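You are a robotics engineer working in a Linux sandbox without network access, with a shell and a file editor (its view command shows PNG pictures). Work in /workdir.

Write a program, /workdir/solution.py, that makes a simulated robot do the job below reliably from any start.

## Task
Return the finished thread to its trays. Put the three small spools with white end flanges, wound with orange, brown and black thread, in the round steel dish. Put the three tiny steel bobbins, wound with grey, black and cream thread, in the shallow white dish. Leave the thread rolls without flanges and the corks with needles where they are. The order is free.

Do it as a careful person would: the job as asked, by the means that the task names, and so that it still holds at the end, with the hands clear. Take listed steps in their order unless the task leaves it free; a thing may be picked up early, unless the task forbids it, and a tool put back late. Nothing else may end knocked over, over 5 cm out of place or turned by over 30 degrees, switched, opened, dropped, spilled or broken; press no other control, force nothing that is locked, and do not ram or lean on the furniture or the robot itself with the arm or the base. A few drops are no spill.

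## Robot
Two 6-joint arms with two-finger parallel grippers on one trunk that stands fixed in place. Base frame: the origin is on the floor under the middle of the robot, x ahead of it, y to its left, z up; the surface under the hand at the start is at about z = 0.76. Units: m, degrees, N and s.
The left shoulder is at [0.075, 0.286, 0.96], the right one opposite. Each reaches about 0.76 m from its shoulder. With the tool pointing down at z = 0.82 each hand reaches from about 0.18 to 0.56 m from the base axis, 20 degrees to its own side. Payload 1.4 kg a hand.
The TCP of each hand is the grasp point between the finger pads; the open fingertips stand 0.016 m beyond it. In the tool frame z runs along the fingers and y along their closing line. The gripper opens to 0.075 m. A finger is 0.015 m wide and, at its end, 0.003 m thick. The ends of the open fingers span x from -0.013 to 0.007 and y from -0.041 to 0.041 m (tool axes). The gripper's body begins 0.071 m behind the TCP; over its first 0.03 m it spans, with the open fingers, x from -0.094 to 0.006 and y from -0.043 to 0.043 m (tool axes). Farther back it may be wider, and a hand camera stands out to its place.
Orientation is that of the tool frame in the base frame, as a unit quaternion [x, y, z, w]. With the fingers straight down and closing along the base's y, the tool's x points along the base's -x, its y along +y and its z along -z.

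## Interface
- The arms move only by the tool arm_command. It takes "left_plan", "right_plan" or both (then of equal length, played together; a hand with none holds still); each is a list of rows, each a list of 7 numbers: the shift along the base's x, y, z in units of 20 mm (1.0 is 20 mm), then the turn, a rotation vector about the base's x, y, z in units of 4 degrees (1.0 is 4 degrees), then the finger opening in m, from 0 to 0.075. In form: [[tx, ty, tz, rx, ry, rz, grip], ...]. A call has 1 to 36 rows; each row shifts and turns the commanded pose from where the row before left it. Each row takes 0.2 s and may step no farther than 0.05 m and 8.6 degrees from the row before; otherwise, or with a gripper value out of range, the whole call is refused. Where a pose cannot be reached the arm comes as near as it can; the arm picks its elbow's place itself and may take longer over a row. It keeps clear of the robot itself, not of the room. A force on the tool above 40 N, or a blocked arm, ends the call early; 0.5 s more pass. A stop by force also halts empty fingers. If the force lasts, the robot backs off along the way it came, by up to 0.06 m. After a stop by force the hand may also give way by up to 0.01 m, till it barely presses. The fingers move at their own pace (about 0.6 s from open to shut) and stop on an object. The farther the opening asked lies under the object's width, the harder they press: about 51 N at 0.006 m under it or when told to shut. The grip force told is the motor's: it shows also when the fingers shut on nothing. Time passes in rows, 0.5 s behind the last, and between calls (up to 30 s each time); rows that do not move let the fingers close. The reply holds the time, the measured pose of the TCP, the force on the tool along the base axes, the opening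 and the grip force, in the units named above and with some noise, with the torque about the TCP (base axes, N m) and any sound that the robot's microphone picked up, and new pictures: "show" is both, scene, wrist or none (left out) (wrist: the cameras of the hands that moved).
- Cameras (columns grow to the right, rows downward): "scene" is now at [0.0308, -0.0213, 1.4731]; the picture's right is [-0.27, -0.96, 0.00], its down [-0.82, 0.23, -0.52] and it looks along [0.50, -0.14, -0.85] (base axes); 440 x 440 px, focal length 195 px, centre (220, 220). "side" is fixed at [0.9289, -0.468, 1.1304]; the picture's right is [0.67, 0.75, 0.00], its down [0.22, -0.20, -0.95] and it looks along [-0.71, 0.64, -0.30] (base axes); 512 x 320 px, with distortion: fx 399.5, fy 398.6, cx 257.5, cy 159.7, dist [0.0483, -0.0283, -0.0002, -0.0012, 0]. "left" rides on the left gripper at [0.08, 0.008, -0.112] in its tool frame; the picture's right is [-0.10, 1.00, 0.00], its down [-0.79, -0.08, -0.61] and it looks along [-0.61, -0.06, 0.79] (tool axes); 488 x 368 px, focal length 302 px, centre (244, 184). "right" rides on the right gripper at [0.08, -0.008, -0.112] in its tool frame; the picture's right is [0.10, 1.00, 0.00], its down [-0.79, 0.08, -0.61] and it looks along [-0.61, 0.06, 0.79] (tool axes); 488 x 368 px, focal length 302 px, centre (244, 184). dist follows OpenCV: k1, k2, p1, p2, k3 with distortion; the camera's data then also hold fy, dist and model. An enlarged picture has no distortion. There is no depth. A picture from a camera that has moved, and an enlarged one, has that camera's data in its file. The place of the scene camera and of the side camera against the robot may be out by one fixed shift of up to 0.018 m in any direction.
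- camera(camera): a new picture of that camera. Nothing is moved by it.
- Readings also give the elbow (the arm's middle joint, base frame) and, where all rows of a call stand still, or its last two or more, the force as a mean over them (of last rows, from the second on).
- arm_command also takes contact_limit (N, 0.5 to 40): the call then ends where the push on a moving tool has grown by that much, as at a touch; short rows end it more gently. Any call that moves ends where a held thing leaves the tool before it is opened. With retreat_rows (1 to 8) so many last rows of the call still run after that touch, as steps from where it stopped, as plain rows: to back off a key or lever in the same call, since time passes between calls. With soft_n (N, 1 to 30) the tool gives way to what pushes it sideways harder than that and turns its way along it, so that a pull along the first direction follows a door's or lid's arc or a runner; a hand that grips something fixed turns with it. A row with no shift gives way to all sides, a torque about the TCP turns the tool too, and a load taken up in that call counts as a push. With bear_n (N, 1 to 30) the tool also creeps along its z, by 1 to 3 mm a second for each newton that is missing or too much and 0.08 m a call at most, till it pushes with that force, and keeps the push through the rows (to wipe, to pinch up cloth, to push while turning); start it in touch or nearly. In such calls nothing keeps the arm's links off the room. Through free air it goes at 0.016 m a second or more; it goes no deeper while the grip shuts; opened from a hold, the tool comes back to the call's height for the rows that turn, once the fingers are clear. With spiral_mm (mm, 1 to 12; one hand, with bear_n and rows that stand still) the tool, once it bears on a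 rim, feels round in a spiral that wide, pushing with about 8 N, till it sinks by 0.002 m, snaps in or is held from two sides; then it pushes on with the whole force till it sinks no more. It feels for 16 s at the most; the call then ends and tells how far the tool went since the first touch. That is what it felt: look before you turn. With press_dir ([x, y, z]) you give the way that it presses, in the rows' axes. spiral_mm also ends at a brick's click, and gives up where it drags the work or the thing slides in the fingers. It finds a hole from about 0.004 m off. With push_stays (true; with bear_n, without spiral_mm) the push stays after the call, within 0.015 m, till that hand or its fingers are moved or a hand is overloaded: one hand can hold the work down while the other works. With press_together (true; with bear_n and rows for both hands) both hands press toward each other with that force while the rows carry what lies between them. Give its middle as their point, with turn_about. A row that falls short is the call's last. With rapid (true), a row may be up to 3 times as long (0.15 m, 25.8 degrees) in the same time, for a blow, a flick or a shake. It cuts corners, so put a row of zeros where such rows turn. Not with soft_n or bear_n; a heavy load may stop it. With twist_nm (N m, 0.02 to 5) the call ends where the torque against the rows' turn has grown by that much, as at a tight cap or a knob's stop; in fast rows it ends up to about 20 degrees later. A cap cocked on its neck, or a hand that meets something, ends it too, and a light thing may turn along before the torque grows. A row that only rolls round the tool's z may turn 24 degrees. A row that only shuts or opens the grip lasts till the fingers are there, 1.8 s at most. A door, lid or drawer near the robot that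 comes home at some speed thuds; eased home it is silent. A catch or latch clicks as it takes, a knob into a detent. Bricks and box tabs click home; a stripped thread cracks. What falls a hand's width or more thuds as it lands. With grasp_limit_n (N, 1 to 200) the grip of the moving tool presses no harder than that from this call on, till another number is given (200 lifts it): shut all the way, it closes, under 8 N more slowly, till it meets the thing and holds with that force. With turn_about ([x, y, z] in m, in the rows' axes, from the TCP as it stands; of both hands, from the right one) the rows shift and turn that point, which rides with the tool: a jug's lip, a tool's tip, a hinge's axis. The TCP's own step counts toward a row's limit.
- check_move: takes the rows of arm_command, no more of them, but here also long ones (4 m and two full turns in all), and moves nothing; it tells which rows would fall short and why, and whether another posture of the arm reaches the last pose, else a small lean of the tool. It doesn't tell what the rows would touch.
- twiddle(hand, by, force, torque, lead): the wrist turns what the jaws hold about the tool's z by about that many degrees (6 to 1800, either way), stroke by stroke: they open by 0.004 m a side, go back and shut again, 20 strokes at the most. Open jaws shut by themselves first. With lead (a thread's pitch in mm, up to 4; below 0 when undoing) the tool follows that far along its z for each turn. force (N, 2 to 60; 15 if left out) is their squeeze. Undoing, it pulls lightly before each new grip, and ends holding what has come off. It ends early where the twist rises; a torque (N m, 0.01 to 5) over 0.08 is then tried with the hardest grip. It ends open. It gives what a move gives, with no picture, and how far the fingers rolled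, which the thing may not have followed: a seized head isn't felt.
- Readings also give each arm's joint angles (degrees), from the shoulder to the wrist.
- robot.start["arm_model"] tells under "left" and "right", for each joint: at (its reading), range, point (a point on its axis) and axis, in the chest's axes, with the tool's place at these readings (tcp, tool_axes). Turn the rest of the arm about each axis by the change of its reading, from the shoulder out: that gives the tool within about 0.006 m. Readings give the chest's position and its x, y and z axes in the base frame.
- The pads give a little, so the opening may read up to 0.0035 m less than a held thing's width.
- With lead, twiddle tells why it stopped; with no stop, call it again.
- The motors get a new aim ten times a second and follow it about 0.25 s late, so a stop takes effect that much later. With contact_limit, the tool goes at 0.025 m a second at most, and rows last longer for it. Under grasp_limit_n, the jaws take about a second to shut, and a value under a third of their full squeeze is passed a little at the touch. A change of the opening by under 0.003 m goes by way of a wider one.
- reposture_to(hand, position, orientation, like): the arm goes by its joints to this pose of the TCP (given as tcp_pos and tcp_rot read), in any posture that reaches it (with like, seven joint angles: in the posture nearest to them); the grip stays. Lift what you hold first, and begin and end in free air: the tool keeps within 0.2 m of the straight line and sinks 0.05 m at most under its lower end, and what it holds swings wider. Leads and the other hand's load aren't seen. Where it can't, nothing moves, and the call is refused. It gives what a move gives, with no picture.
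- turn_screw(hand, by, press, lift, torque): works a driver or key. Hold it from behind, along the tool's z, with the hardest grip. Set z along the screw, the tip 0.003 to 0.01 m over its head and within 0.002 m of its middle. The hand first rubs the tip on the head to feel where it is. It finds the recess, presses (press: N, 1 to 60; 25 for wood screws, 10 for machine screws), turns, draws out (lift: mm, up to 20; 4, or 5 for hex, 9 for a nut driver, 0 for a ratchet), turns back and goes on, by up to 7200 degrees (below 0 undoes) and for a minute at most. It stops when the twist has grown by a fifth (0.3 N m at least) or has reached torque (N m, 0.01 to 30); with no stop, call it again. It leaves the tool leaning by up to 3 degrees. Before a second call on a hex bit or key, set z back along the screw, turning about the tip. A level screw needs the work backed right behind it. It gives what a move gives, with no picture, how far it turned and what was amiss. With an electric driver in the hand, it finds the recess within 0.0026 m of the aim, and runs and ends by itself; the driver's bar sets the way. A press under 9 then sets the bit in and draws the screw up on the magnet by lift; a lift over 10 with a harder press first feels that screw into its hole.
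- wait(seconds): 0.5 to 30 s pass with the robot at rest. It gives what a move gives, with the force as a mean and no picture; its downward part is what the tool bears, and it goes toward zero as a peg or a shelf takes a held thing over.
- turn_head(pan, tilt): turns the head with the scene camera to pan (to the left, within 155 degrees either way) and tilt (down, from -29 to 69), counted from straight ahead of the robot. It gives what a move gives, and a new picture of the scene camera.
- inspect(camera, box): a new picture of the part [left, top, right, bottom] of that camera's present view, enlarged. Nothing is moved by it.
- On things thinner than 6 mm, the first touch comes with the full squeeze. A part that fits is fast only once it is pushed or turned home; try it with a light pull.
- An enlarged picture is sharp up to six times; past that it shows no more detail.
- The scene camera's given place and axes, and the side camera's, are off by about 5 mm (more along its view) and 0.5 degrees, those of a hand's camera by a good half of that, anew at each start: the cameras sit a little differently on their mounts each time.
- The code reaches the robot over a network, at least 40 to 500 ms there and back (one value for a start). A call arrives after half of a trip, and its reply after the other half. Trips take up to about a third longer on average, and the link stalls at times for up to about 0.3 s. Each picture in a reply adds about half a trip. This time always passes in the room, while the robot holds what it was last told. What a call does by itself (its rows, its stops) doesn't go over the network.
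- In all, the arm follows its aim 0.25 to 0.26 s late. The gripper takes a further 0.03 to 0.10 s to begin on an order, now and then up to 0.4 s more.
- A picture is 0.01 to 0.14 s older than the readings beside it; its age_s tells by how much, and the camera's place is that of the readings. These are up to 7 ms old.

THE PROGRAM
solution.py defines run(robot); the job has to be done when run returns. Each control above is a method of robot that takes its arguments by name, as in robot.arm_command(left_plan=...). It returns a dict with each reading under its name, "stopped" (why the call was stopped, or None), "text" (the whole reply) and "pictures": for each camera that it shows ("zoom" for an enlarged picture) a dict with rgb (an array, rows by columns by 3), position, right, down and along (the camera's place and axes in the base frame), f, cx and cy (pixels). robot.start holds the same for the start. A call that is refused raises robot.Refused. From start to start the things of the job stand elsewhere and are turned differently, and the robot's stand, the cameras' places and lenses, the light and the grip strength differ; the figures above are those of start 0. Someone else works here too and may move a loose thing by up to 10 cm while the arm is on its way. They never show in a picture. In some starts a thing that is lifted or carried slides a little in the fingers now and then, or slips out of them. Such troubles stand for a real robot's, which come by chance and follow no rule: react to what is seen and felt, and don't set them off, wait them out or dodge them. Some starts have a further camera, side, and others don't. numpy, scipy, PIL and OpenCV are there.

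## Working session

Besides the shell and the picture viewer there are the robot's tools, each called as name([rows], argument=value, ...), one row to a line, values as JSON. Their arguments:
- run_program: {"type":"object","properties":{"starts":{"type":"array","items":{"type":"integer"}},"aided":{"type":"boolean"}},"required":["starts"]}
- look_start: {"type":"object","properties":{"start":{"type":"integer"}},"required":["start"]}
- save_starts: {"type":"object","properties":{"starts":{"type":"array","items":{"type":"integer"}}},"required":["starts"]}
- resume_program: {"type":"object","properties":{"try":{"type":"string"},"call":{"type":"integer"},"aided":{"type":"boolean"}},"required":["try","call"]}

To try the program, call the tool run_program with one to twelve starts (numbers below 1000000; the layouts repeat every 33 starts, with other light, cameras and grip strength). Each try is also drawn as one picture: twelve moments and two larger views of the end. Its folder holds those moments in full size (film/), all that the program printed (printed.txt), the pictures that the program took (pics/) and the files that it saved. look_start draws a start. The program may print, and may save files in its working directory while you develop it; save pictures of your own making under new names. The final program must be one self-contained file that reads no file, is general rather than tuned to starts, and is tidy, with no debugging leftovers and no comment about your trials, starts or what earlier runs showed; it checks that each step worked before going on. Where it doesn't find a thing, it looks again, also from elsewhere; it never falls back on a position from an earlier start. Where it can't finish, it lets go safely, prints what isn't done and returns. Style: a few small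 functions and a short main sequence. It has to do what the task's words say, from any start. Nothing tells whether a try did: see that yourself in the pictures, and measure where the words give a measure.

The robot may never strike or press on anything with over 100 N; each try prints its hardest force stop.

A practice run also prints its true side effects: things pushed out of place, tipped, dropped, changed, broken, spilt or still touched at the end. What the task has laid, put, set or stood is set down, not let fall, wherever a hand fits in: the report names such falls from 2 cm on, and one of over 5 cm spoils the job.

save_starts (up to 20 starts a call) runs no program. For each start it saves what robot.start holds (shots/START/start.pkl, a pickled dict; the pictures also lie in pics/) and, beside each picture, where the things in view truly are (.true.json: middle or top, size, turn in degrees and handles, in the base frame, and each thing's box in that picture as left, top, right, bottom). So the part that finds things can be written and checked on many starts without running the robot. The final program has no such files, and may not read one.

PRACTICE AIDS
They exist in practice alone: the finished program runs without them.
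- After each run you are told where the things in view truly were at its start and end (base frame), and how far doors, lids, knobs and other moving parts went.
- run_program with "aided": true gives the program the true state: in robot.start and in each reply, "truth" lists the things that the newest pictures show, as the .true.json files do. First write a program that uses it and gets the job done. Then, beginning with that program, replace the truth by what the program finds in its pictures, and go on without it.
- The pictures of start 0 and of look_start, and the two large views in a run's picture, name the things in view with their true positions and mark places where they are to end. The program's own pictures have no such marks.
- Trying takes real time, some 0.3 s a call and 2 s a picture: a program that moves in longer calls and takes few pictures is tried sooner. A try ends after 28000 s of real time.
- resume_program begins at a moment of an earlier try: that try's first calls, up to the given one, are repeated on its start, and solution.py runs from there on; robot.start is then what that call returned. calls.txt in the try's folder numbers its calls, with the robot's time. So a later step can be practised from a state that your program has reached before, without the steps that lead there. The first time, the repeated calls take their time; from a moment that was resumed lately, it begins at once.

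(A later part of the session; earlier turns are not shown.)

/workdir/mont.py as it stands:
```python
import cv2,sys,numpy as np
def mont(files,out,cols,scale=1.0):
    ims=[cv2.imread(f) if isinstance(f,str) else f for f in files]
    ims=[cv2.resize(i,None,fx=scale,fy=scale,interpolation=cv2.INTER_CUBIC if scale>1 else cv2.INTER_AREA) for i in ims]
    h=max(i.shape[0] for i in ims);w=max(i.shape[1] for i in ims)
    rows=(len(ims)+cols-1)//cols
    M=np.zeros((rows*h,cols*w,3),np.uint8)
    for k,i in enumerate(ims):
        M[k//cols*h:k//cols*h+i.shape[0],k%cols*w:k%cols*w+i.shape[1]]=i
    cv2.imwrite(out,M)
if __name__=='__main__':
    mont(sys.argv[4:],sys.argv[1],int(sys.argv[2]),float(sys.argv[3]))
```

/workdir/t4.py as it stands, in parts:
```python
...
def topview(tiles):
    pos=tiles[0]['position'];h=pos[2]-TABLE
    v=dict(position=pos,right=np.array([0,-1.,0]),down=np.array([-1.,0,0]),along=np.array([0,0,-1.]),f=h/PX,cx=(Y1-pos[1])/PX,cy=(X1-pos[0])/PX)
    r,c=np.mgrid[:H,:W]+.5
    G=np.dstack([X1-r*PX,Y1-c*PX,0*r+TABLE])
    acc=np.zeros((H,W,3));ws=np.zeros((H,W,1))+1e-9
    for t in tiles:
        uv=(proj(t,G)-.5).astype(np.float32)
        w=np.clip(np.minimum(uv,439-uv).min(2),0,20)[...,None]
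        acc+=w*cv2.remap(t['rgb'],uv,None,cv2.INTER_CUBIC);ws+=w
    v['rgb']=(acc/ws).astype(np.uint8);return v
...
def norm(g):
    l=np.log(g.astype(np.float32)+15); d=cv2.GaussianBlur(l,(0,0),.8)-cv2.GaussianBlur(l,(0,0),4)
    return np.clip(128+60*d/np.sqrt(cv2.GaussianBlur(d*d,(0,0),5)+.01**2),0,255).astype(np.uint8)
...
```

run_program(starts=[8,14,15,19,20,23,27,30], aided=true)

```text
start 8: the program ran to its end; ended at 69 s after 78 calls; force stops 0; side effects: none; picture: runs/005_start8/film.png
truly, at the start (base frame, m): thread spool middle [0.282, -0.053, 0.777], turned -96.0 degrees; bobbin dish middle [0.355, 0.08, 0.781], turned -90.0 degrees; thread spool middle [0.426, -0.048, 0.777], turned -94.0 degrees; thread spool middle [0.361, -0.053, 0.777], turned -96.0 degrees; bobbin middle [0.427, -0.156, 0.77], turned -86.0 degrees; button dish middle [0.49, 0.06, 0.772], turned -90.0 degrees; bobbin middle [0.391, -0.154, 0.77], turned -75.0 degrees; bobbin middle [0.307, -0.155, 0.766], turned 146.0 degrees; sewing needle middle [0.246, -0.161, 0.787], turned 56.0 degrees; sewing needle middle [0.241, -0.152, 0.785], turned 57.0 degrees; sewing needle middle [0.307, -0.104, 0.785], turned 43.0 degrees; sewing needle middle [0.308, -0.098, 0.785], turned 43.0 degrees; sewing needle middle [0.244, -0.166, 0.781], turned 56.0 degrees; sewing needle middle [0.245, -0.158, 0.78], turned 56.0 degrees; sewing needle middle [0.239, -0.171, 0.779], turned 57.0 degrees; sewing needle middle [0.303, -0.1, 0.779], turned 46.0 degrees
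truly, at the end (base frame, m): thread spool middle [0.282, -0.053, 0.777], turned -96.0 degrees; bobbin dish middle [0.355, 0.08, 0.781], turned -90.0 degrees; thread spool middle [0.426, -0.048, 0.777], turned -94.0 degrees; thread spool middle [0.361, -0.053, 0.777], turned -96.0 degrees; bobbin middle [0.427, -0.156, 0.77], turned -86.0 degrees; button dish middle [0.49, 0.06, 0.772], turned -90.0 degrees; bobbin middle [0.391, -0.154, 0.77], turned -75.0 degrees; bobbin middle [0.307, -0.155, 0.766], turned 146.0 degrees; thread end middle [0.322, -0.036, 0.76]; zip pull middle [0.223, -0.391, 0.765], turned to -0.0 degrees (shut 0.0, open 165.0); thread end middle [0.404, -0.096, 0.76]; zip slider middle [0.212, -0.391, 0.762], slid to -0.0 (shut 0.0, open 0.312); zip tape middle [0.209, -0.392, 0.762], turned to 0.0 degrees (shut 0.0, open 100.0); linen thread roll middle [0.204, -0.055, 0.779], turned -92.0 degrees; zip tape middle [0.269, -0.394, 0.761], turned to 0.0 degrees (shut 0.0, open 100.0); plain needle cork middle [0.267, -0.1, 0.774], turned 52.0 degrees
truly, parts that move: zip tape turns from 0 (shut) to 100 (open) degrees: -0 at the start, -0 to -0 on the way, -0 at the end; zip tape turns from 0 (shut) to 100 (open) degrees: 0.6 at the start, 0.6 to 0.6 on the way, 0.6 at the end; zip tape turns from 0 (shut) to 100 (open) degrees: 0 at the start, 0 to 0 on the way, 0 at the end; zip tape turns from 0 (shut) to 100 (open) degrees: 0 at the start, 0 to 0 on the way, 0 at the end; zip tape turns from 0 (shut) to 100 (open) degrees: -0.5 at the start, -0.5 to -0.5 on the way, -0.5 at the end; zip tape turns from 0 (shut) to 100 (open) degrees: -0.7 at the start, -0.7 to -0.7 on the way, -0.7 at the end; zip tape turns from 0 (shut) to 100 (open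) degrees: -0 at the start, -0 to -0 on the way, -0 at the end; zip tape turns from 0 (shut) to 100 (open) degrees: 0 at the start, 0 to 0 on the way, 0 at the end

start 14: the program ran to its end; ended at 99 s after 78 calls; force stops 0; side effects: none; picture: runs/005_start14/film.png
truly, at the start (base frame, m): thread spool middle [0.332, -0.053, 0.777], turned -96.0 degrees; bobbin dish middle [0.405, 0.08, 0.781], turned -90.0 degrees; thread spool middle [0.476, -0.048, 0.777], turned -94.0 degrees; thread spool middle [0.411, -0.053, 0.777], turned -96.0 degrees; bobbin middle [0.477, -0.156, 0.77], turned -86.0 degrees; button dish middle [0.54, 0.06, 0.772], turned -90.0 degrees; bobbin middle [0.441, -0.154, 0.77], turned -75.0 degrees; bobbin middle [0.37, -0.153, 0.766], turned -78.0 degrees; sewing needle middle [0.296, -0.161, 0.787], turned 56.0 degrees; sewing needle middle [0.291, -0.152, 0.785], turned 57.0 degrees; sewing needle middle [0.294, -0.166, 0.781], turned 56.0 degrees; sewing needle middle [0.295, -0.158, 0.78], turned 56.0 degrees; sewing needle middle [0.289, -0.171, 0.779], turned 57.0 degrees; sewing needle middle [0.294, -0.148, 0.777], turned 57.0 degrees; sewing needle middle [0.289, -0.162, 0.774], turned 57.0 degrees; sewing needle middle [0.293, -0.153, 0.772], turned 57.0 degrees
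truly, at the end (base frame, m): thread spool middle [0.332, -0.053, 0.777], turned -96.0 degrees; bobbin dish middle [0.405, 0.08, 0.781], turned -90.0 degrees; thread spool middle [0.476, -0.048, 0.777], turned -94.0 degrees; thread spool middle [0.411, -0.053, 0.777], turned -96.0 degrees; bobbin middle [0.477, -0.156, 0.77], turned -86.0 degrees; button dish middle [0.54, 0.06, 0.772], turned -90.0 degrees; bobbin middle [0.441, -0.154, 0.77], turned -75.0 degrees; bobbin middle [0.37, -0.153, 0.766], turned -78.0 degrees; thread end middle [0.372, -0.036, 0.76]; linen thread roll middle [0.254, -0.055, 0.779], turned -92.0 degrees; thread end middle [0.448, -0.103, 0.76]; plain needle cork middle [0.317, -0.1, 0.774], turned 52.0 degrees; zip pull middle [0.273, -0.391, 0.765], turned to -0.0 degrees (shut 0.0, open 165.0); zip tape middle [0.259, -0.392, 0.762], turned to 0.0 degrees (shut 0.0, open 100.0); zip slider middle [0.262, -0.391, 0.762], slid to -0.0 (shut 0.0, open 0.312); zip tape middle [0.236, -0.359, 0.764], turned to 0.0 degrees (shut 0.0, open 100.0)
truly, parts that move: zip tape turns from 0 (shut) to 100 (open) degrees: -0.4 at the start, -0.4 to -0.4 on the way, -0.4 at the end; zip tape turns from 0 (shut) to 100 (open) degrees: -0 at the start, -0 to -0 on the way, -0 at the end; zip tape turns from 0 (shut) to 100 (open) degrees: -0.5 at the start, -0.5 to -0.5 on the way, -0.5 at the end; zip tape turns from 0 (shut) to 100 (open) degrees: -0.4 at the start, -0.4 to -0.4 on the way, -0.4 at the end; zip pull turns from 0 (shut) to 165 (open) degrees: -0 at the start, -0 to -0 on the way, -0 at the end; zip tape turns from 0 (shut) to 100 (open) degrees: 0 at the start, 0 to 0 on the way, 0 at the end; zip slider slides from 0 (shut) to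 312 (open) mm: -0 at the start, -0 to -0 on the way, -0 at the end; zip tape turns from 0 (shut) to 100 (open) degrees: 0 at the start, 0 to 0 on the way, 0 at the end

start 15: the program ran to its end; ended at 61 s after 82 calls; force stops 0; side effects: none; picture: runs/005_start15/film.png
truly, at the start (base frame, m): thread spool middle [0.382, -0.053, 0.777], turned -96.0 degrees; bobbin dish middle [0.455, 0.08, 0.781], turned -90.0 degrees; thread spool middle [0.526, -0.048, 0.777], turned -94.0 degrees; thread spool middle [0.461, -0.053, 0.777], turned -96.0 degrees; bobbin middle [0.527, -0.156, 0.77], turned -86.0 degrees; button dish middle [0.59, 0.06, 0.772], turned -90.0 degrees; bobbin middle [0.491, -0.154, 0.77], turned -75.0 degrees; bobbin middle [0.415, -0.14, 0.766], turned -13.0 degrees; sewing needle middle [0.346, -0.161, 0.787], turned 56.0 degrees; sewing needle middle [0.341, -0.152, 0.785], turned 57.0 degrees; printed needle cork middle [0.295, -0.161, 0.775], turned 64.0 degrees; sewing needle middle [0.344, -0.166, 0.781], turned 56.0 degrees; sewing needle middle [0.339, -0.171, 0.779], turned 57.0 degrees; sewing needle middle [0.345, -0.158, 0.78], turned 56.0 degrees; linen thread roll middle [0.302, -0.112, 0.777], turned -102.0 degrees; sewing needle middle [0.344, -0.148, 0.777], turned 57.0 degrees
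truly, at the end (base frame, m): thread spool middle [0.382, -0.053, 0.777], turned -96.0 degrees; bobbin dish middle [0.455, 0.08, 0.781], turned -90.0 degrees; thread spool middle [0.526, -0.048, 0.777], turned -94.0 degrees; thread spool middle [0.461, -0.053, 0.777], turned -96.0 degrees; bobbin middle [0.527, -0.156, 0.77], turned -86.0 degrees; button dish middle [0.59, 0.06, 0.772], turned -90.0 degrees; bobbin middle [0.491, -0.154, 0.77], turned -75.0 degrees; bobbin middle [0.415, -0.14, 0.766], turned -13.0 degrees; thread end middle [0.422, -0.036, 0.76]; thread end middle [0.504, -0.096, 0.76]; linen thread roll middle [0.304, -0.055, 0.779], turned -92.0 degrees; thread end middle [0.498, -0.103, 0.76]; plain needle cork middle [0.367, -0.1, 0.774], turned 52.0 degrees; zip tape middle [0.309, -0.392, 0.762], turned to 0.0 degrees (shut 0.0, open 100.0); zip slider middle [0.312, -0.391, 0.762], slid to -0.0 (shut 0.0, open 0.312); zip tape middle [0.286, -0.359, 0.764], turned to 0.0 degrees (shut 0.0, open 100.0)
truly, parts that move: zip pull turns from 0 (shut) to 165 (open) degrees: -0 at the start, -0 to -0 on the way, -0 at the end; zip pull turns from 0 (shut) to 165 (open) degrees: -0 at the start, -0 to -0 on the way, -0 at the end; zip tape turns from 0 (shut) to 100 (open) degrees: 0.9 at the start, 0.9 to 0.9 on the way, 0.9 at the end; zip slider slides from 0 (shut) to 317 (open) mm: 0 at the start, 0 to 0 on the way, 0 at the end; zip tape turns from 0 (shut) to 100 (open) degrees: 0.4 at the start, 0.4 to 0.4 on the way, 0.4 at the end; zip tape turns from 0 (shut) to 100 (open) degrees: -0.4 at the start, -0.4 to -0.4 on the way, -0.4 at the end; zip slider slides from 0 (shut) to 382 (open) mm: 0 at the start, 0 to 0 on the way, 0 at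 the end; zip tape turns from 0 (shut) to 100 (open) degrees: 0 at the start, 0 to 0 on the way, 0 at the end

start 19: the program ran to its end; ended at 70 s after 80 calls; force stops 0; side effects: none; picture: runs/005_start19/film.png
truly, at the start (base frame, m): thread spool middle [0.332, -0.003, 0.777], turned -96.0 degrees; bobbin dish middle [0.405, 0.13, 0.781], turned -90.0 degrees; thread spool middle [0.476, 0.002, 0.777], turned -94.0 degrees; thread spool middle [0.411, -0.003, 0.777], turned -96.0 degrees; bobbin middle [0.477, -0.106, 0.77], turned -86.0 degrees; button dish middle [0.54, 0.11, 0.772], turned -90.0 degrees; bobbin middle [0.441, -0.104, 0.77], turned -75.0 degrees; bobbin middle [0.387, -0.079, 0.766], turned 138.0 degrees; sewing needle middle [0.296, -0.111, 0.787], turned 56.0 degrees; sewing needle middle [0.291, -0.102, 0.785], turned 57.0 degrees; sewing needle middle [0.294, -0.116, 0.781], turned 56.0 degrees; sewing needle middle [0.295, -0.108, 0.78], turned 56.0 degrees; sewing needle middle [0.289, -0.121, 0.779], turned 57.0 degrees; sewing needle middle [0.294, -0.098, 0.777], turned 57.0 degrees; sewing needle middle [0.289, -0.112, 0.774], turned 57.0 degrees; sewing needle middle [0.358, -0.054, 0.785], turned 43.0 degrees
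truly, at the end (base frame, m): thread spool middle [0.332, -0.003, 0.777], turned -96.0 degrees; bobbin dish middle [0.405, 0.13, 0.781], turned -90.0 degrees; thread spool middle [0.476, 0.002, 0.777], turned -94.0 degrees; thread spool middle [0.411, -0.003, 0.777], turned -96.0 degrees; bobbin middle [0.477, -0.106, 0.77], turned -86.0 degrees; button dish middle [0.54, 0.11, 0.772], turned -90.0 degrees; bobbin middle [0.441, -0.104, 0.77], turned -75.0 degrees; bobbin middle [0.387, -0.079, 0.766], turned 138.0 degrees; thread end middle [0.372, 0.014, 0.76]; thread end middle [0.454, -0.046, 0.76]; linen thread roll middle [0.254, -0.005, 0.779], turned -92.0 degrees; stiff leather panel middle [0.26, -0.515, 0.761], turned -87.0 degrees; plain needle cork middle [0.317, -0.05, 0.774], turned 52.0 degrees; wrapped thread roll middle [0.56, -0.047, 0.79], turned -90.0 degrees; zip pull middle [0.273, -0.341, 0.765], turned to -0.0 degrees (shut 0.0, open 165.0); zip tape middle [0.259, -0.342, 0.762], turned to 0.0 degrees (shut 0.0, open 100.0)
truly, parts that move: zip tape turns from 0 (shut) to 100 (open) degrees: 0 at the start, 0 to 0 on the way, 0 at the end; zip tape turns from 0 (shut) to 100 (open) degrees: -0.5 at the start, -0.5 to -0.5 on the way, -0.5 at the end; zip tape turns from 0 (shut) to 100 (open) degrees: 0.1 at the start, 0.1 to 0.1 on the way, 0.1 at the end; zip tape turns from 0 (shut) to 100 (open) degrees: -0 at the start, -0 to -0 on the way, -0 at the end; zip pull turns from 0 (shut) to 165 (open) degrees: -0 at the start, -0 to -0 on the way, -0 at the end; zip slider slides from 0 (shut) to 382 (open) mm: 0 at the start, 0 to 0 on the way, 0 at the end; zip tape turns from 0 (shut) to 100 (open) degrees: -0.4 at the start, -0.4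 to -0.4 on the way, -0.4 at the end; zip tape turns from 0 (shut) to 100 (open) degrees: -0 at the start, -0 to -0 on the way, -0 at the end

start 20: the program ran to its end; ended at 91 s after 82 calls; force stops 0; side effects: none; picture: runs/005_start20/film.png
truly, at the start (base frame, m): thread spool middle [0.332, 0.047, 0.777], turned -96.0 degrees; bobbin dish middle [0.405, 0.18, 0.781], turned -90.0 degrees; thread spool middle [0.476, 0.052, 0.777], turned -94.0 degrees; thread spool middle [0.411, 0.047, 0.777], turned -96.0 degrees; bobbin middle [0.477, -0.056, 0.77], turned -86.0 degrees; button dish middle [0.54, 0.16, 0.772], turned -90.0 degrees; bobbin middle [0.441, -0.054, 0.77], turned -75.0 degrees; bobbin middle [0.409, -0.006, 0.766], turned 3.0 degrees; sewing needle middle [0.296, -0.061, 0.787], turned 56.0 degrees; sewing needle middle [0.292, -0.052, 0.785], turned 57.0 degrees; sewing needle middle [0.294, -0.066, 0.781], turned 56.0 degrees; sewing needle middle [0.289, -0.071, 0.779], turned 57.0 degrees; sewing needle middle [0.295, -0.058, 0.78], turned 56.0 degrees; printed needle cork middle [0.245, -0.061, 0.775], turned 64.0 degrees; sewing needle middle [0.294, -0.048, 0.777], turned 57.0 degrees; sewing needle middle [0.29, -0.062, 0.774], turned 57.0 degrees
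truly, at the end (base frame, m): thread spool middle [0.332, 0.047, 0.777], turned -96.0 degrees; bobbin dish middle [0.405, 0.18, 0.781], turned -90.0 degrees; thread spool middle [0.476, 0.052, 0.777], turned -94.0 degrees; thread spool middle [0.411, 0.047, 0.777], turned -96.0 degrees; bobbin middle [0.477, -0.056, 0.77], turned -86.0 degrees; button dish middle [0.54, 0.16, 0.772], turned -90.0 degrees; bobbin middle [0.441, -0.054, 0.77], turned -75.0 degrees; bobbin middle [0.409, -0.006, 0.766], turned 3.0 degrees; thread end middle [0.372, 0.064, 0.76]; stiff leather panel middle [0.26, -0.465, 0.761], turned -87.0 degrees; linen thread roll middle [0.254, 0.046, 0.779], turned -92.0 degrees; plain needle cork middle [0.317, 0.0, 0.774], turned 52.0 degrees; thread end middle [0.448, -0.003, 0.76]; stiff leather panel middle [0.26, -0.565, 0.761], turned -94.0 degrees; wrapped thread roll middle [0.56, 0.003, 0.79], turned -90.0 degrees; linen thread roll middle [0.253, -0.012, 0.777], turned -102.0 degrees
truly, parts that move: zip tape turns from 0 (shut) to 100 (open) degrees: -0 at the start, -0 to -0 on the way, -0 at the end; zip pull turns from 0 (shut) to 165 (open) degrees: -0 at the start, -0 to -0 on the way, -0 at the end; zip tape turns from 0 (shut) to 100 (open) degrees: 0 at the start, 0 to 0 on the way, 0 at the end; zip tape turns from 0 (shut) to 100 (open) degrees: 0 at the start, 0 to 0 on the way, 0 at the end; zip slider slides from 0 (shut) to 312 (open) mm: -0 at the start, -0 to -0 on the way, -0 at the end; zip tape turns from 0 (shut) to 100 (open) degrees: 0 at the start, 0 to 0 on the way, 0 at the end; zip tape turns from 0 (shut) to 100 (open) degrees: 0.1 at the start, 0.1 to 0.1 on the way, 0.1 at the end; zip tape turns from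 0 (shut) to 100 (open) degrees: -0.5 at the start, -0.5 to -0.5 on the way, -0.5 at the end

start 23: the program ran to its end; ended at 91 s after 79 calls; force stops 0; side effects: none; picture: runs/005_start23/film.png
truly, at the start (base frame, m): thread spool middle [0.332, -0.003, 0.777], turned -96.0 degrees; bobbin dish middle [0.405, 0.13, 0.781], turned -90.0 degrees; thread spool middle [0.476, 0.002, 0.777], turned -94.0 degrees; thread spool middle [0.411, -0.003, 0.777], turned -96.0 degrees; bobbin middle [0.477, -0.106, 0.77], turned -86.0 degrees; button dish middle [0.54, 0.11, 0.772], turned -90.0 degrees; bobbin middle [0.441, -0.104, 0.77], turned -75.0 degrees; bobbin middle [0.372, -0.1, 0.766], turned -96.0 degrees; sewing needle middle [0.296, -0.111, 0.787], turned 56.0 degrees; sewing needle middle [0.291, -0.102, 0.785], turned 57.0 degrees; sewing needle middle [0.294, -0.116, 0.781], turned 56.0 degrees; sewing needle middle [0.295, -0.108, 0.78], turned 56.0 degrees; sewing needle middle [0.289, -0.121, 0.779], turned 57.0 degrees; linen thread roll middle [0.252, -0.062, 0.777], turned -102.0 degrees; printed needle cork middle [0.245, -0.111, 0.775], turned 64.0 degrees; sewing needle middle [0.294, -0.098, 0.777], turned 57.0 degrees
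truly, at the end (base frame, m): thread spool middle [0.332, -0.003, 0.777], turned -96.0 degrees; bobbin dish middle [0.405, 0.13, 0.781], turned -90.0 degrees; thread spool middle [0.476, 0.002, 0.777], turned -94.0 degrees; thread spool middle [0.411, -0.003, 0.777], turned -96.0 degrees; bobbin middle [0.477, -0.106, 0.77], turned -86.0 degrees; button dish middle [0.54, 0.11, 0.772], turned -90.0 degrees; bobbin middle [0.441, -0.104, 0.77], turned -75.0 degrees; bobbin middle [0.372, -0.1, 0.766], turned -96.0 degrees; thread end middle [0.372, 0.014, 0.76]; thread end middle [0.454, -0.046, 0.76]; stiff leather panel middle [0.26, -0.515, 0.761], turned -87.0 degrees; linen thread roll middle [0.254, -0.005, 0.779], turned -92.0 degrees; plain needle cork middle [0.317, -0.05, 0.774], turned 52.0 degrees; thread end middle [0.448, -0.053, 0.76]; wrapped thread roll middle [0.56, -0.047, 0.79], turned -90.0 degrees; zip pull middle [0.273, -0.341, 0.765], turned to -0.0 degrees (shut 0.0, open 165.0)
truly, parts that move: zip tape turns from 0 (shut) to 100 (open) degrees: -0.5 at the start, -0.5 to -0.5 on the way, -0.5 at the end; zip tape turns from 0 (shut) to 100 (open) degrees: 0 at the start, 0 to 0 on the way, 0 at the end; zip tape turns from 0 (shut) to 100 (open) degrees: 0.1 at the start, 0.1 to 0.1 on the way, 0.1 at the end; zip tape turns from 0 (shut) to 100 (open) degrees: -0 at the start, -0 to -0 on the way, -0 at the end; zip pull turns from 0 (shut) to 165 (open) degrees: -0 at the start, -0 to -0 on the way, -0 at the end; zip slider slides from 0 (shut) to 382 (open) mm: 0 at the start, 0 to 0 on the way, 0 at the end; zip tape turns from 0 (shut) to 100 (open) degrees: -0.4 at the start, -0.4 to -0.4 on the way, -0.4 at the end; zip tape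 turns from 0 (shut) to 100 (open) degrees: -0 at the start, -0 to -0 on the way, -0 at the end

start 27: the program ran to its end; ended at 67 s after 85 calls; force stops 0; side effects: none; picture: runs/005_start27/film.png
truly, at the start (base frame, m): thread spool middle [0.382, -0.003, 0.777], turned -96.0 degrees; bobbin dish middle [0.455, 0.13, 0.781], turned -90.0 degrees; thread spool middle [0.526, 0.002, 0.777], turned -94.0 degrees; thread spool middle [0.461, -0.003, 0.777], turned -96.0 degrees; bobbin middle [0.527, -0.106, 0.77], turned -86.0 degrees; button dish middle [0.59, 0.11, 0.772], turned -90.0 degrees; bobbin middle [0.491, -0.104, 0.77], turned -75.0 degrees; bobbin middle [0.451, -0.062, 0.766], turned -109.0 degrees; printed needle cork middle [0.295, -0.111, 0.775], turned 64.0 degrees; linen thread roll middle [0.302, -0.062, 0.777], turned -102.0 degrees; sewing needle middle [0.341, -0.102, 0.785], turned 57.0 degrees; sewing needle middle [0.346, -0.111, 0.787], turned 56.0 degrees; sewing needle middle [0.344, -0.116, 0.781], turned 56.0 degrees; sewing needle middle [0.339, -0.121, 0.779], turned 57.0 degrees; sewing needle middle [0.345, -0.108, 0.78], turned 56.0 degrees; zip pull middle [0.255, -0.14, 0.765], turned to -0.0 degrees (shut 0.0, open 165.0)
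truly, at the end (base frame, m): thread spool middle [0.382, -0.003, 0.777], turned -96.0 degrees; bobbin dish middle [0.385, 0.135, 0.781], turned -92.0 degrees; thread spool middle [0.526, 0.002, 0.777], turned -94.0 degrees; thread spool middle [0.461, -0.003, 0.777], turned -96.0 degrees; bobbin middle [0.527, -0.106, 0.77], turned -86.0 degrees; button dish middle [0.59, 0.11, 0.772], turned -90.0 degrees; bobbin middle [0.491, -0.104, 0.77], turned -75.0 degrees; bobbin middle [0.451, -0.062, 0.766], turned -109.0 degrees; thread end middle [0.422, 0.014, 0.76]; thread end middle [0.504, -0.046, 0.76]; linen thread roll middle [0.304, -0.005, 0.779], turned -92.0 degrees; thread end middle [0.498, -0.053, 0.76]; plain needle cork middle [0.367, -0.05, 0.774], turned 52.0 degrees; stiff leather panel middle [0.31, -0.515, 0.761], turned -87.0 degrees; wrapped thread roll middle [0.61, -0.047, 0.79], turned -90.0 degrees; zip tape middle [0.309, -0.342, 0.762], turned to 0.0 degrees (shut 0.0, open 100.0)
truly, parts that move: zip pull turns from 0 (shut) to 165 (open) degrees: -0 at the start, -0 to -0 on the way, -0 at the end; zip pull turns from 0 (shut) to 165 (open) degrees: -0 at the start, -0 to -0 on the way, -0 at the end; zip tape turns from 0 (shut) to 100 (open) degrees: 0.4 at the start, 0.4 to 0.4 on the way, 0.4 at the end; zip tape turns from 0 (shut) to 100 (open) degrees: -0 at the start, -0 to -0 on the way, -0 at the end; zip slider slides from 0 (shut) to 382 (open) mm: 0 at the start, 0 to 0 on the way, 0 at the end; zip pull turns from 0 (shut) to 165 (open) degrees: -0 at the start, -0 to -0 on the way, -0 at the end; zip tape turns from 0 (shut) to 100 (open) degrees: -0 at the start, -0 to -0 on the way, -0 at the end; zip slider slides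 from 0 (shut) to 364 (open) mm: -0 at the start, -0 to -0 on the way, -0 at the end

start 30: the program ran to its end; ended at 76 s after 80 calls; force stops 0; side effects: none; picture: runs/005_start30/film.png
truly, at the start (base frame, m): thread spool middle [0.332, -0.003, 0.777], turned -96.0 degrees; bobbin dish middle [0.405, 0.13, 0.781], turned -90.0 degrees; thread spool middle [0.476, 0.002, 0.777], turned -94.0 degrees; thread spool middle [0.411, -0.003, 0.777], turned -96.0 degrees; bobbin middle [0.477, -0.106, 0.77], turned -86.0 degrees; button dish middle [0.54, 0.11, 0.772], turned -90.0 degrees; bobbin middle [0.441, -0.104, 0.77], turned -75.0 degrees; bobbin middle [0.378, -0.087, 0.766], turned 177.0 degrees; linen thread roll middle [0.254, -0.005, 0.779], turned -92.0 degrees; sewing needle middle [0.296, -0.111, 0.787], turned 56.0 degrees; sewing needle middle [0.291, -0.102, 0.785], turned 57.0 degrees; sewing needle middle [0.294, -0.116, 0.781], turned 56.0 degrees; sewing needle middle [0.289, -0.121, 0.779], turned 57.0 degrees; sewing needle middle [0.295, -0.108, 0.78], turned 56.0 degrees; printed needle cork middle [0.245, -0.111, 0.775], turned 64.0 degrees; sewing needle middle [0.294, -0.098, 0.777], turned 57.0 degrees
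truly, at the end (base frame, m): thread spool middle [0.332, -0.003, 0.777], turned -96.0 degrees; bobbin dish middle [0.405, 0.13, 0.781], turned -90.0 degrees; thread spool middle [0.476, 0.002, 0.777], turned -94.0 degrees; thread spool middle [0.411, -0.003, 0.777], turned -96.0 degrees; bobbin middle [0.477, -0.106, 0.77], turned -86.0 degrees; button dish middle [0.54, 0.11, 0.772], turned -90.0 degrees; bobbin middle [0.441, -0.104, 0.77], turned -75.0 degrees; bobbin middle [0.378, -0.087, 0.766], turned 177.0 degrees; thread end middle [0.372, 0.014, 0.76]; linen thread roll middle [0.254, -0.005, 0.779], turned -92.0 degrees; plain needle cork middle [0.317, -0.05, 0.774], turned 52.0 degrees; stiff leather panel middle [0.26, -0.515, 0.761], turned -87.0 degrees; wrapped thread roll middle [0.56, -0.047, 0.79], turned -90.0 degrees; zip pull middle [0.273, -0.341, 0.765], turned to -0.0 degrees (shut 0.0, open 165.0); zip tape middle [0.259, -0.342, 0.762], turned to 0.0 degrees (shut 0.0, open 100.0); zip slider middle [0.262, -0.341, 0.762], slid to -0.0 (shut 0.0, open 0.312)
truly, parts that move: zip tape turns from 0 (shut) to 100 (open) degrees: 0 at the start, 0 to 0 on the way, 0 at the end; zip tape turns from 0 (shut) to 100 (open) degrees: -0.5 at the start, -0.5 to -0.5 on the way, -0.5 at the end; zip tape turns from 0 (shut) to 100 (open) degrees: 0.1 at the start, 0.1 to 0.1 on the way, 0.1 at the end; zip tape turns from 0 (shut) to 100 (open) degrees: -0 at the start, -0 to -0 on the way, -0 at the end; zip pull turns from 0 (shut) to 165 (open) degrees: -0 at the start, -0 to -0 on the way, -0 at the end; zip slider slides from 0 (shut) to 382 (open) mm: 0 at the start, 0 to 0 on the way, 0 at the end; zip tape turns from 0 (shut) to 100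 (open) degrees: -0.4 at the start, -0.4 to -0.4 on the way, -0.4 at the end; zip tape turns from 0 (shut) to 100 (open) degrees: -0 at the start, -0 to -0 on the way, -0 at the end
```

```bash
cd /workdir; cat > vis.py <<'E'
from dataclasses import dataclass, replace
from functools import cached_property

import cv2
import numpy as np
from scipy import ndimage
from scipy.optimize import least_squares, minimize
from scipy.spatial.transform import Rotation

TABLE = 0.76
UP = np.array([0.0, 0.0, 1.0])
PIXEL = 0.0008
MAP_CORNER = np.array([0.75, 0.38])
MAP_SHAPE = (740, 950)


def frame(rotation=np.eye(3), position=(0, 0, 0)):
    pose = np.eye(4)
    pose[:3, :3], pose[:3, 3] = rotation, position
    return pose


def twist(values):
    """The frame for a rotation vector followed by a shift."""
    return frame(Rotation.from_rotvec(values[:3]).as_matrix(), values[3:])


def apply(pose, points):
    return points @ pose[:3, :3].T + pose[:3, 3]


def blur(image, sigma):
    return cv2.GaussianBlur(image, (0, 0), sigma)


def sample(image, pixels):
    grid = np.atleast_2d(pixels[..., 0] - 0.5), np.atleast_2d(pixels[..., 1] - 0.5)
    values = cv2.remap(image, *np.float32(grid), cv2.INTER_CUBIC)
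    return values.reshape(pixels.shape[:-1] + image.shape[2:])


def pixel_grid(shape):
    return np.dstack(np.meshgrid(np.arange(shape[1]), np.arange(shape[0]))) + 0.5


def texture(rgb):
    """Fine detail with even contrast, whatever the exposure."""
    grey = np.log(rgb.mean(axis=2, dtype=np.float32) + 20)
    detail = blur(grey, 0.8) - blur(grey, 3)
    return detail / np.sqrt(blur(detail ** 2, 3) + 0.015 ** 2)


@dataclass
class View:
    rgb: np.ndarray
    pose: np.ndarray
    f: float
    centre: np.ndarray

    @staticmethod
    def of(p):
        axes = np.column_stack([p["right"], p["down"], p["along"]])
        return View(p["rgb"], frame(axes, p["position"]), p["f"], np.array([p["cx"], p["cy"]]))

    @property
    def eye(self):
        return self.pose[:3, 3]

    def moved(self, change):
        return replace(self, pose=change @ self.pose)

    def project(self, points):
        local = (points - self.eye) @ self.pose[:3, :3]
        return local[..., :2] / np.maximum(local[..., 2:], 1e-3) * self.f + self.centre

    def at_height(self, pixels, z):
        rays = (pixels - self.centre) / self.f @ self.pose[:3, :2].T + self.pose[:3, 2]
        return self.eye + rays * ((z - self.eye[2]) / rays[..., 2])[..., None]


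def top_view(tiles):
    """Join pictures taken from one place into one that looks straight down on the table."""
    eye = tiles[0].eye
    top = View(None, frame([[0, -1, 0], [-1, 0, 0], [0, 0, -1]], eye),
               (eye[2] - TABLE) / PIXEL, (MAP_CORNER - eye[:2])[::-1] / PIXEL)
    corners = np.float32([[200, 200], [700, 200], [700, 600], [200, 600]])
    top.rgb = np.zeros(MAP_SHAPE + (3,), np.uint8)
    for tile in tiles:
        seen = np.float32(tile.project(top.at_height(corners, TABLE)))
        warp = cv2.getPerspectiveTransform(seen - 0.5, corners - 0.5)
        cv2.warpPerspective(tile.rgb, warp, MAP_SHAPE[::-1], top.rgb, cv2.INTER_CUBIC, cv2.BORDER_TRANSPARENT)
    return top


def align_pair(tops, heads):
    """Corrections for both head poses, from the mounting error that makes matching rays meet."""
    sift = cv2.SIFT_create(3000)
    (keys_a, a), (keys_b, b) = (sift.detectAndCompute(np.uint8(np.clip(128 + 50 * texture(t.rgb), 0, 255)), None) for t in tops)
    good = [m for m, other in cv2.BFMatcher().knnMatch(a, b, 2) if m.distance < 0.7 * other.distance]
    pixels = np.array([(keys_a[m.queryIdx].pt, keys_b[m.trainIdx].pt) for m in good]) + 0.5
    pixels = pixels[np.linalg.norm(pixels[:, 0] - pixels[:, 1], axis=1) < 80]

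    def corrections(mount):
        return [head @ twist(mount) @ np.linalg.inv(head) for head in heads]

    def misses(mount):
        a, b = (t.moved(c).at_height(pixels[:, i], TABLE + 0.008) for i, (t, c) in enumerate(zip(tops, corrections(mount))))
        gap = (a - b) / PIXEL
        return np.r_[gap[:, 0], 3 * np.median(gap[:, 1]), mount / 0.05]

    mount = np.zeros(6)
    for loss in ("soft_l1", "cauchy"):
        mount = least_squares(misses, mount, loss=loss, f_scale=0.5, x_scale=0.01).x
    print(len(pixels),np.degrees(mount[:3]).round(2),(mount[3:]*1e3).round(1),np.median(abs(misses(mount))).round(3))
    return corrections(mount)
E
cat > t6.py <<'E'
from vis import *
import pickle,time
from mont import mont
ims=[]
for s in (8,14,15,19,20,23,27,30):
    L=pickle.load(open(f'runs/005_start{s}/log.pkl','rb'))
    tiles=[[View.of(r['pictures']['zoom']) for t,r in L if t=='tile%d'%p] for p in(40,-40)]
    T={(t['name'],tuple(t['centre'])):t for g,r in L if g.startswith('tile') for t in r['truth']}
    t0=time.time()
    C=align_pair([top_view(t) for t in tiles],[t[0].pose for t in tiles])
    tops=[top_view([v.moved(c) for v in t]) for t,c in zip(tiles,C)]
    print(s,len(tiles[0]),time.time()-t0,np.ptp([v.pose[:3,:3] for v in tiles[0]],axis=0).max(),np.ptp([v.eye for v in tiles[0]],axis=0))
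    pickle.dump(([(t.rgb,t.pose,t.f,t.centre) for t in tops],list(T.values())),open(f'v/tops{s}.pkl','wb'))
    ims.append(tops[s%2].rgb[...,::-1])
mont(ims[:6],'v/a.png',3,.65)
E
python t6.py
```

```text
369 [ 0.   -0.02  0.01] [ -0.  442.6 555.1] 0.002
8 8 0.5258629322052002 0.0 [0. 0. 0.]
404 [-0.02 -0.25  0.15] [-1.000e-01  4.397e+02  5.548e+02] 0.004
14 8 0.48306703567504883 0.0 [0. 0. 0.]
508 [ 0.03 -0.46  0.28] [-1.000e-01  4.405e+02  5.549e+02] 0.007
15 8 0.4864528179168701 9.999999999998899e-05 [0. 0. 0.]
471 [-0. -0.  0.] [-1.000e-01  4.415e+02  5.561e+02] 0.0
19 8 0.4709467887878418 0.0 [0. 0. 0.]
473 [-0.03  0.19 -0.11] [-1.000e-01  4.405e+02  5.555e+02] 0.005
20 8 0.4684460163116455 0.0 [0. 0. 0.]
445 [-0.    0.02 -0.01] [-1.000e-01  4.415e+02  5.566e+02] 0.002
23 8 0.4437437057495117 0.0 [0. 0. 0.]
518 [-0.01  0.22 -0.14] [ -0.  441.3 554.2] 0.003
27 8 0.4508826732635498 0.0 [0. 0. 0.]
509 [-0.01 -1.09  0.49] [  0.  439.7 553.6] 0.005
30 8 0.4652562141418457 0.0 [0. 0. 0.]
```

View /workdir/v/a.png

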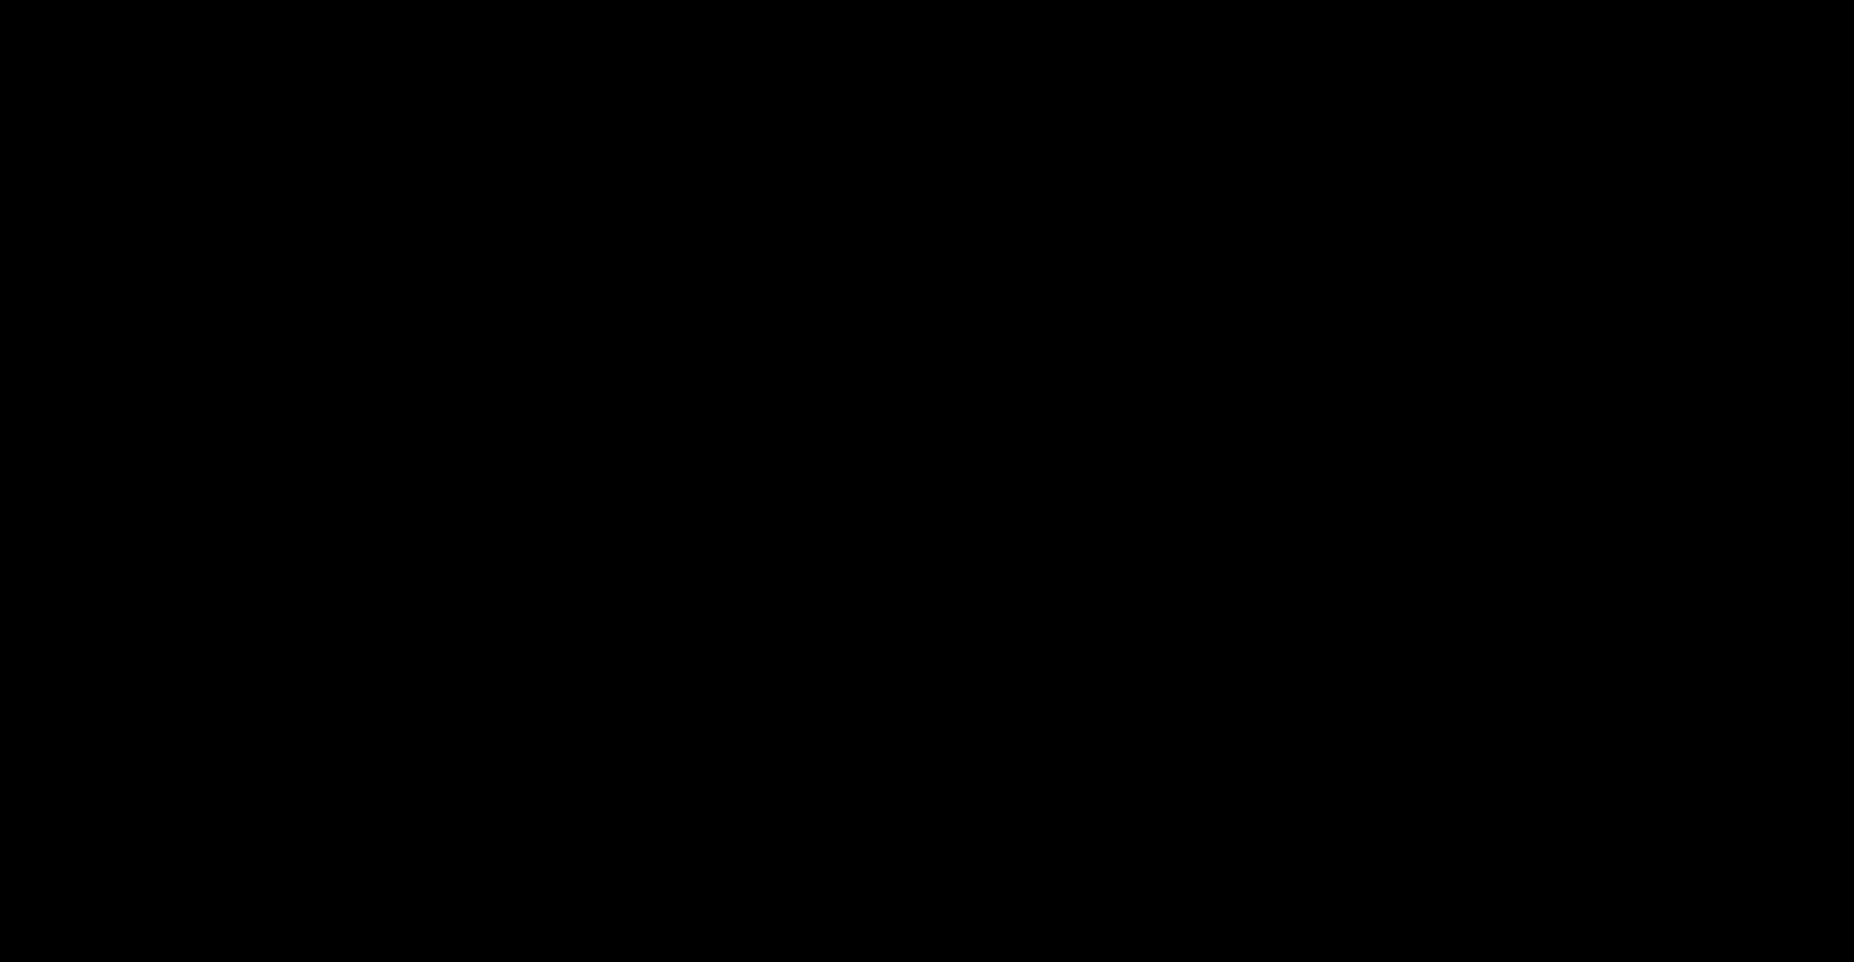

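```bash
cd /workdir; python - <<'E'
s=open('vis.py').read()
s=s.replace('''def align_pair(tops, heads):''','''def align_pair(tops, pans):''')
s=s.replace('''    def corrections(mount):
        return [head @ twist(mount) @ np.linalg.inv(head) for head in heads]
''','''    heads = [frame(Rotation.from_euler("z", pan, degrees=True).as_matrix(), top.eye) for top, pan in zip(tops, pans)]

    def corrections(mount):
        return [head @ twist([*mount[:2], 0, *mount[2:], 0]) @ np.linalg.inv(head) for head in heads]
''').replace("mount = np.zeros(6)","mount = np.zeros(4)").replace("mount[:3]).round(2),(mount[3:]","mount[:2]).round(2),(mount[2:]")
open('vis.py','w').write(s)
E
sed -i 's/\[t\[0\].pose for t in tiles\]/(40,-40)/' t6.py; python t6.py
```

```text
369 [0.04 0.11] [11.2 -2.6] 0.175
8 8 0.4962425231933594 0.0 [0. 0. 0.]
404 [-0.27  0.32] [-1.2  1.6] 0.13
14 8 0.45833253860473633 0.0 [0. 0. 0.]
508 [0.06 0.16] [3.7 0. ] 0.113
15 8 0.4756481647491455 9.999999999998899e-05 [0. 0. 0.]
471 [0.2  0.27] [ 0.3 -4.1] 0.175
19 8 0.46685361862182617 0.0 [0. 0. 0.]
473 [0.49 0.1 ] [-2.7 -0.5] 0.131
20 8 0.4525289535522461 0.0 [0. 0. 0.]
445 [ 0.21 -0.12] [-1.3 -2.8] 0.169
23 8 0.455066442489624 0.0 [0. 0. 0.]
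518 [ 0.24 -0.12] [-2.6 -2.2] 0.139
27 8 0.4568808078765869 0.0 [0. 0. 0.]
509 [-0.09  0.29] [ 1.  -1.4] 0.133
30 8 0.45682549476623535 0.0 [0. 0. 0.]
```

View /workdir/v/a.png

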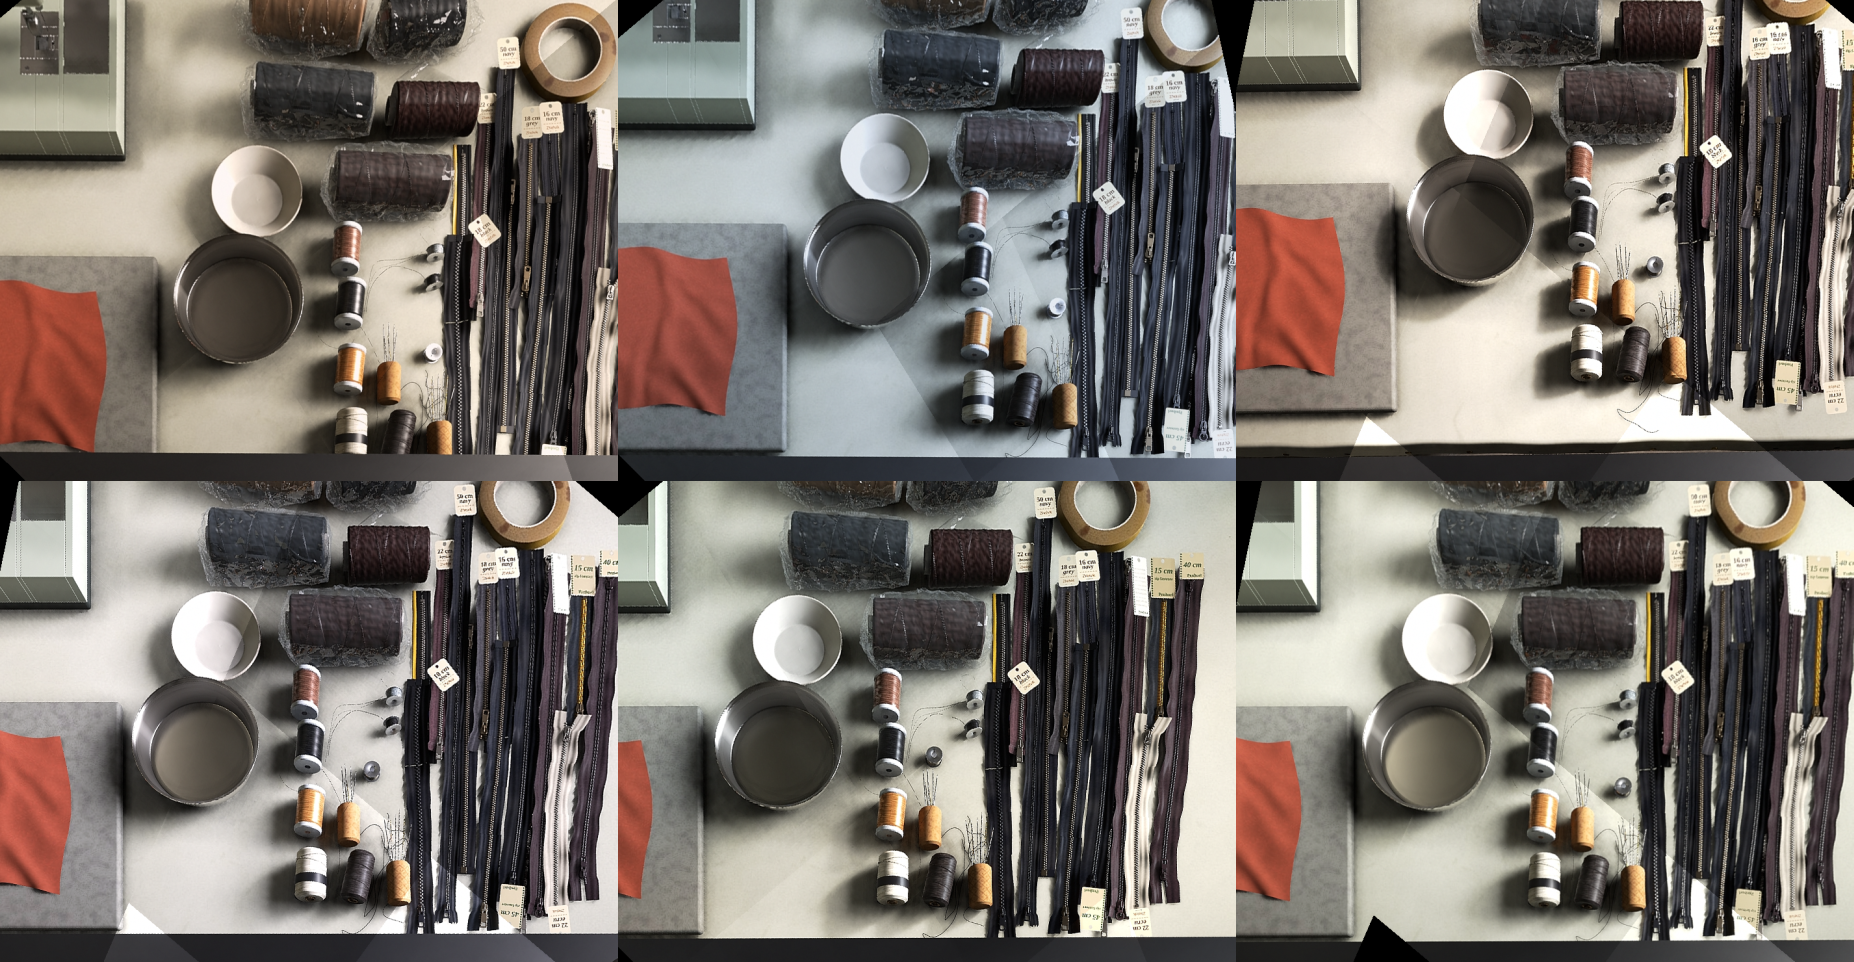

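```bash
cd /workdir; cat > t7.py <<'E'
import pickle,cv2
from mont import mont
L=pickle.load(open(f'runs/005_start27/log.pkl','rb'))
ims=[]
for t,r in L:
    if t=='hover':
        im=r[4]['pictures'][r[0]]['rgb'][...,::-1].copy();cv2.putText(im,f"{r[0]} t{r[2]} {r[3][r[0]+'_tcp_pos']}",(5,360),0,.5,(0,255,0),1);ims.append(im)
mont(ims,'v/a.png',4,.9)
E
python t7.py
```

```text
(no output)
```

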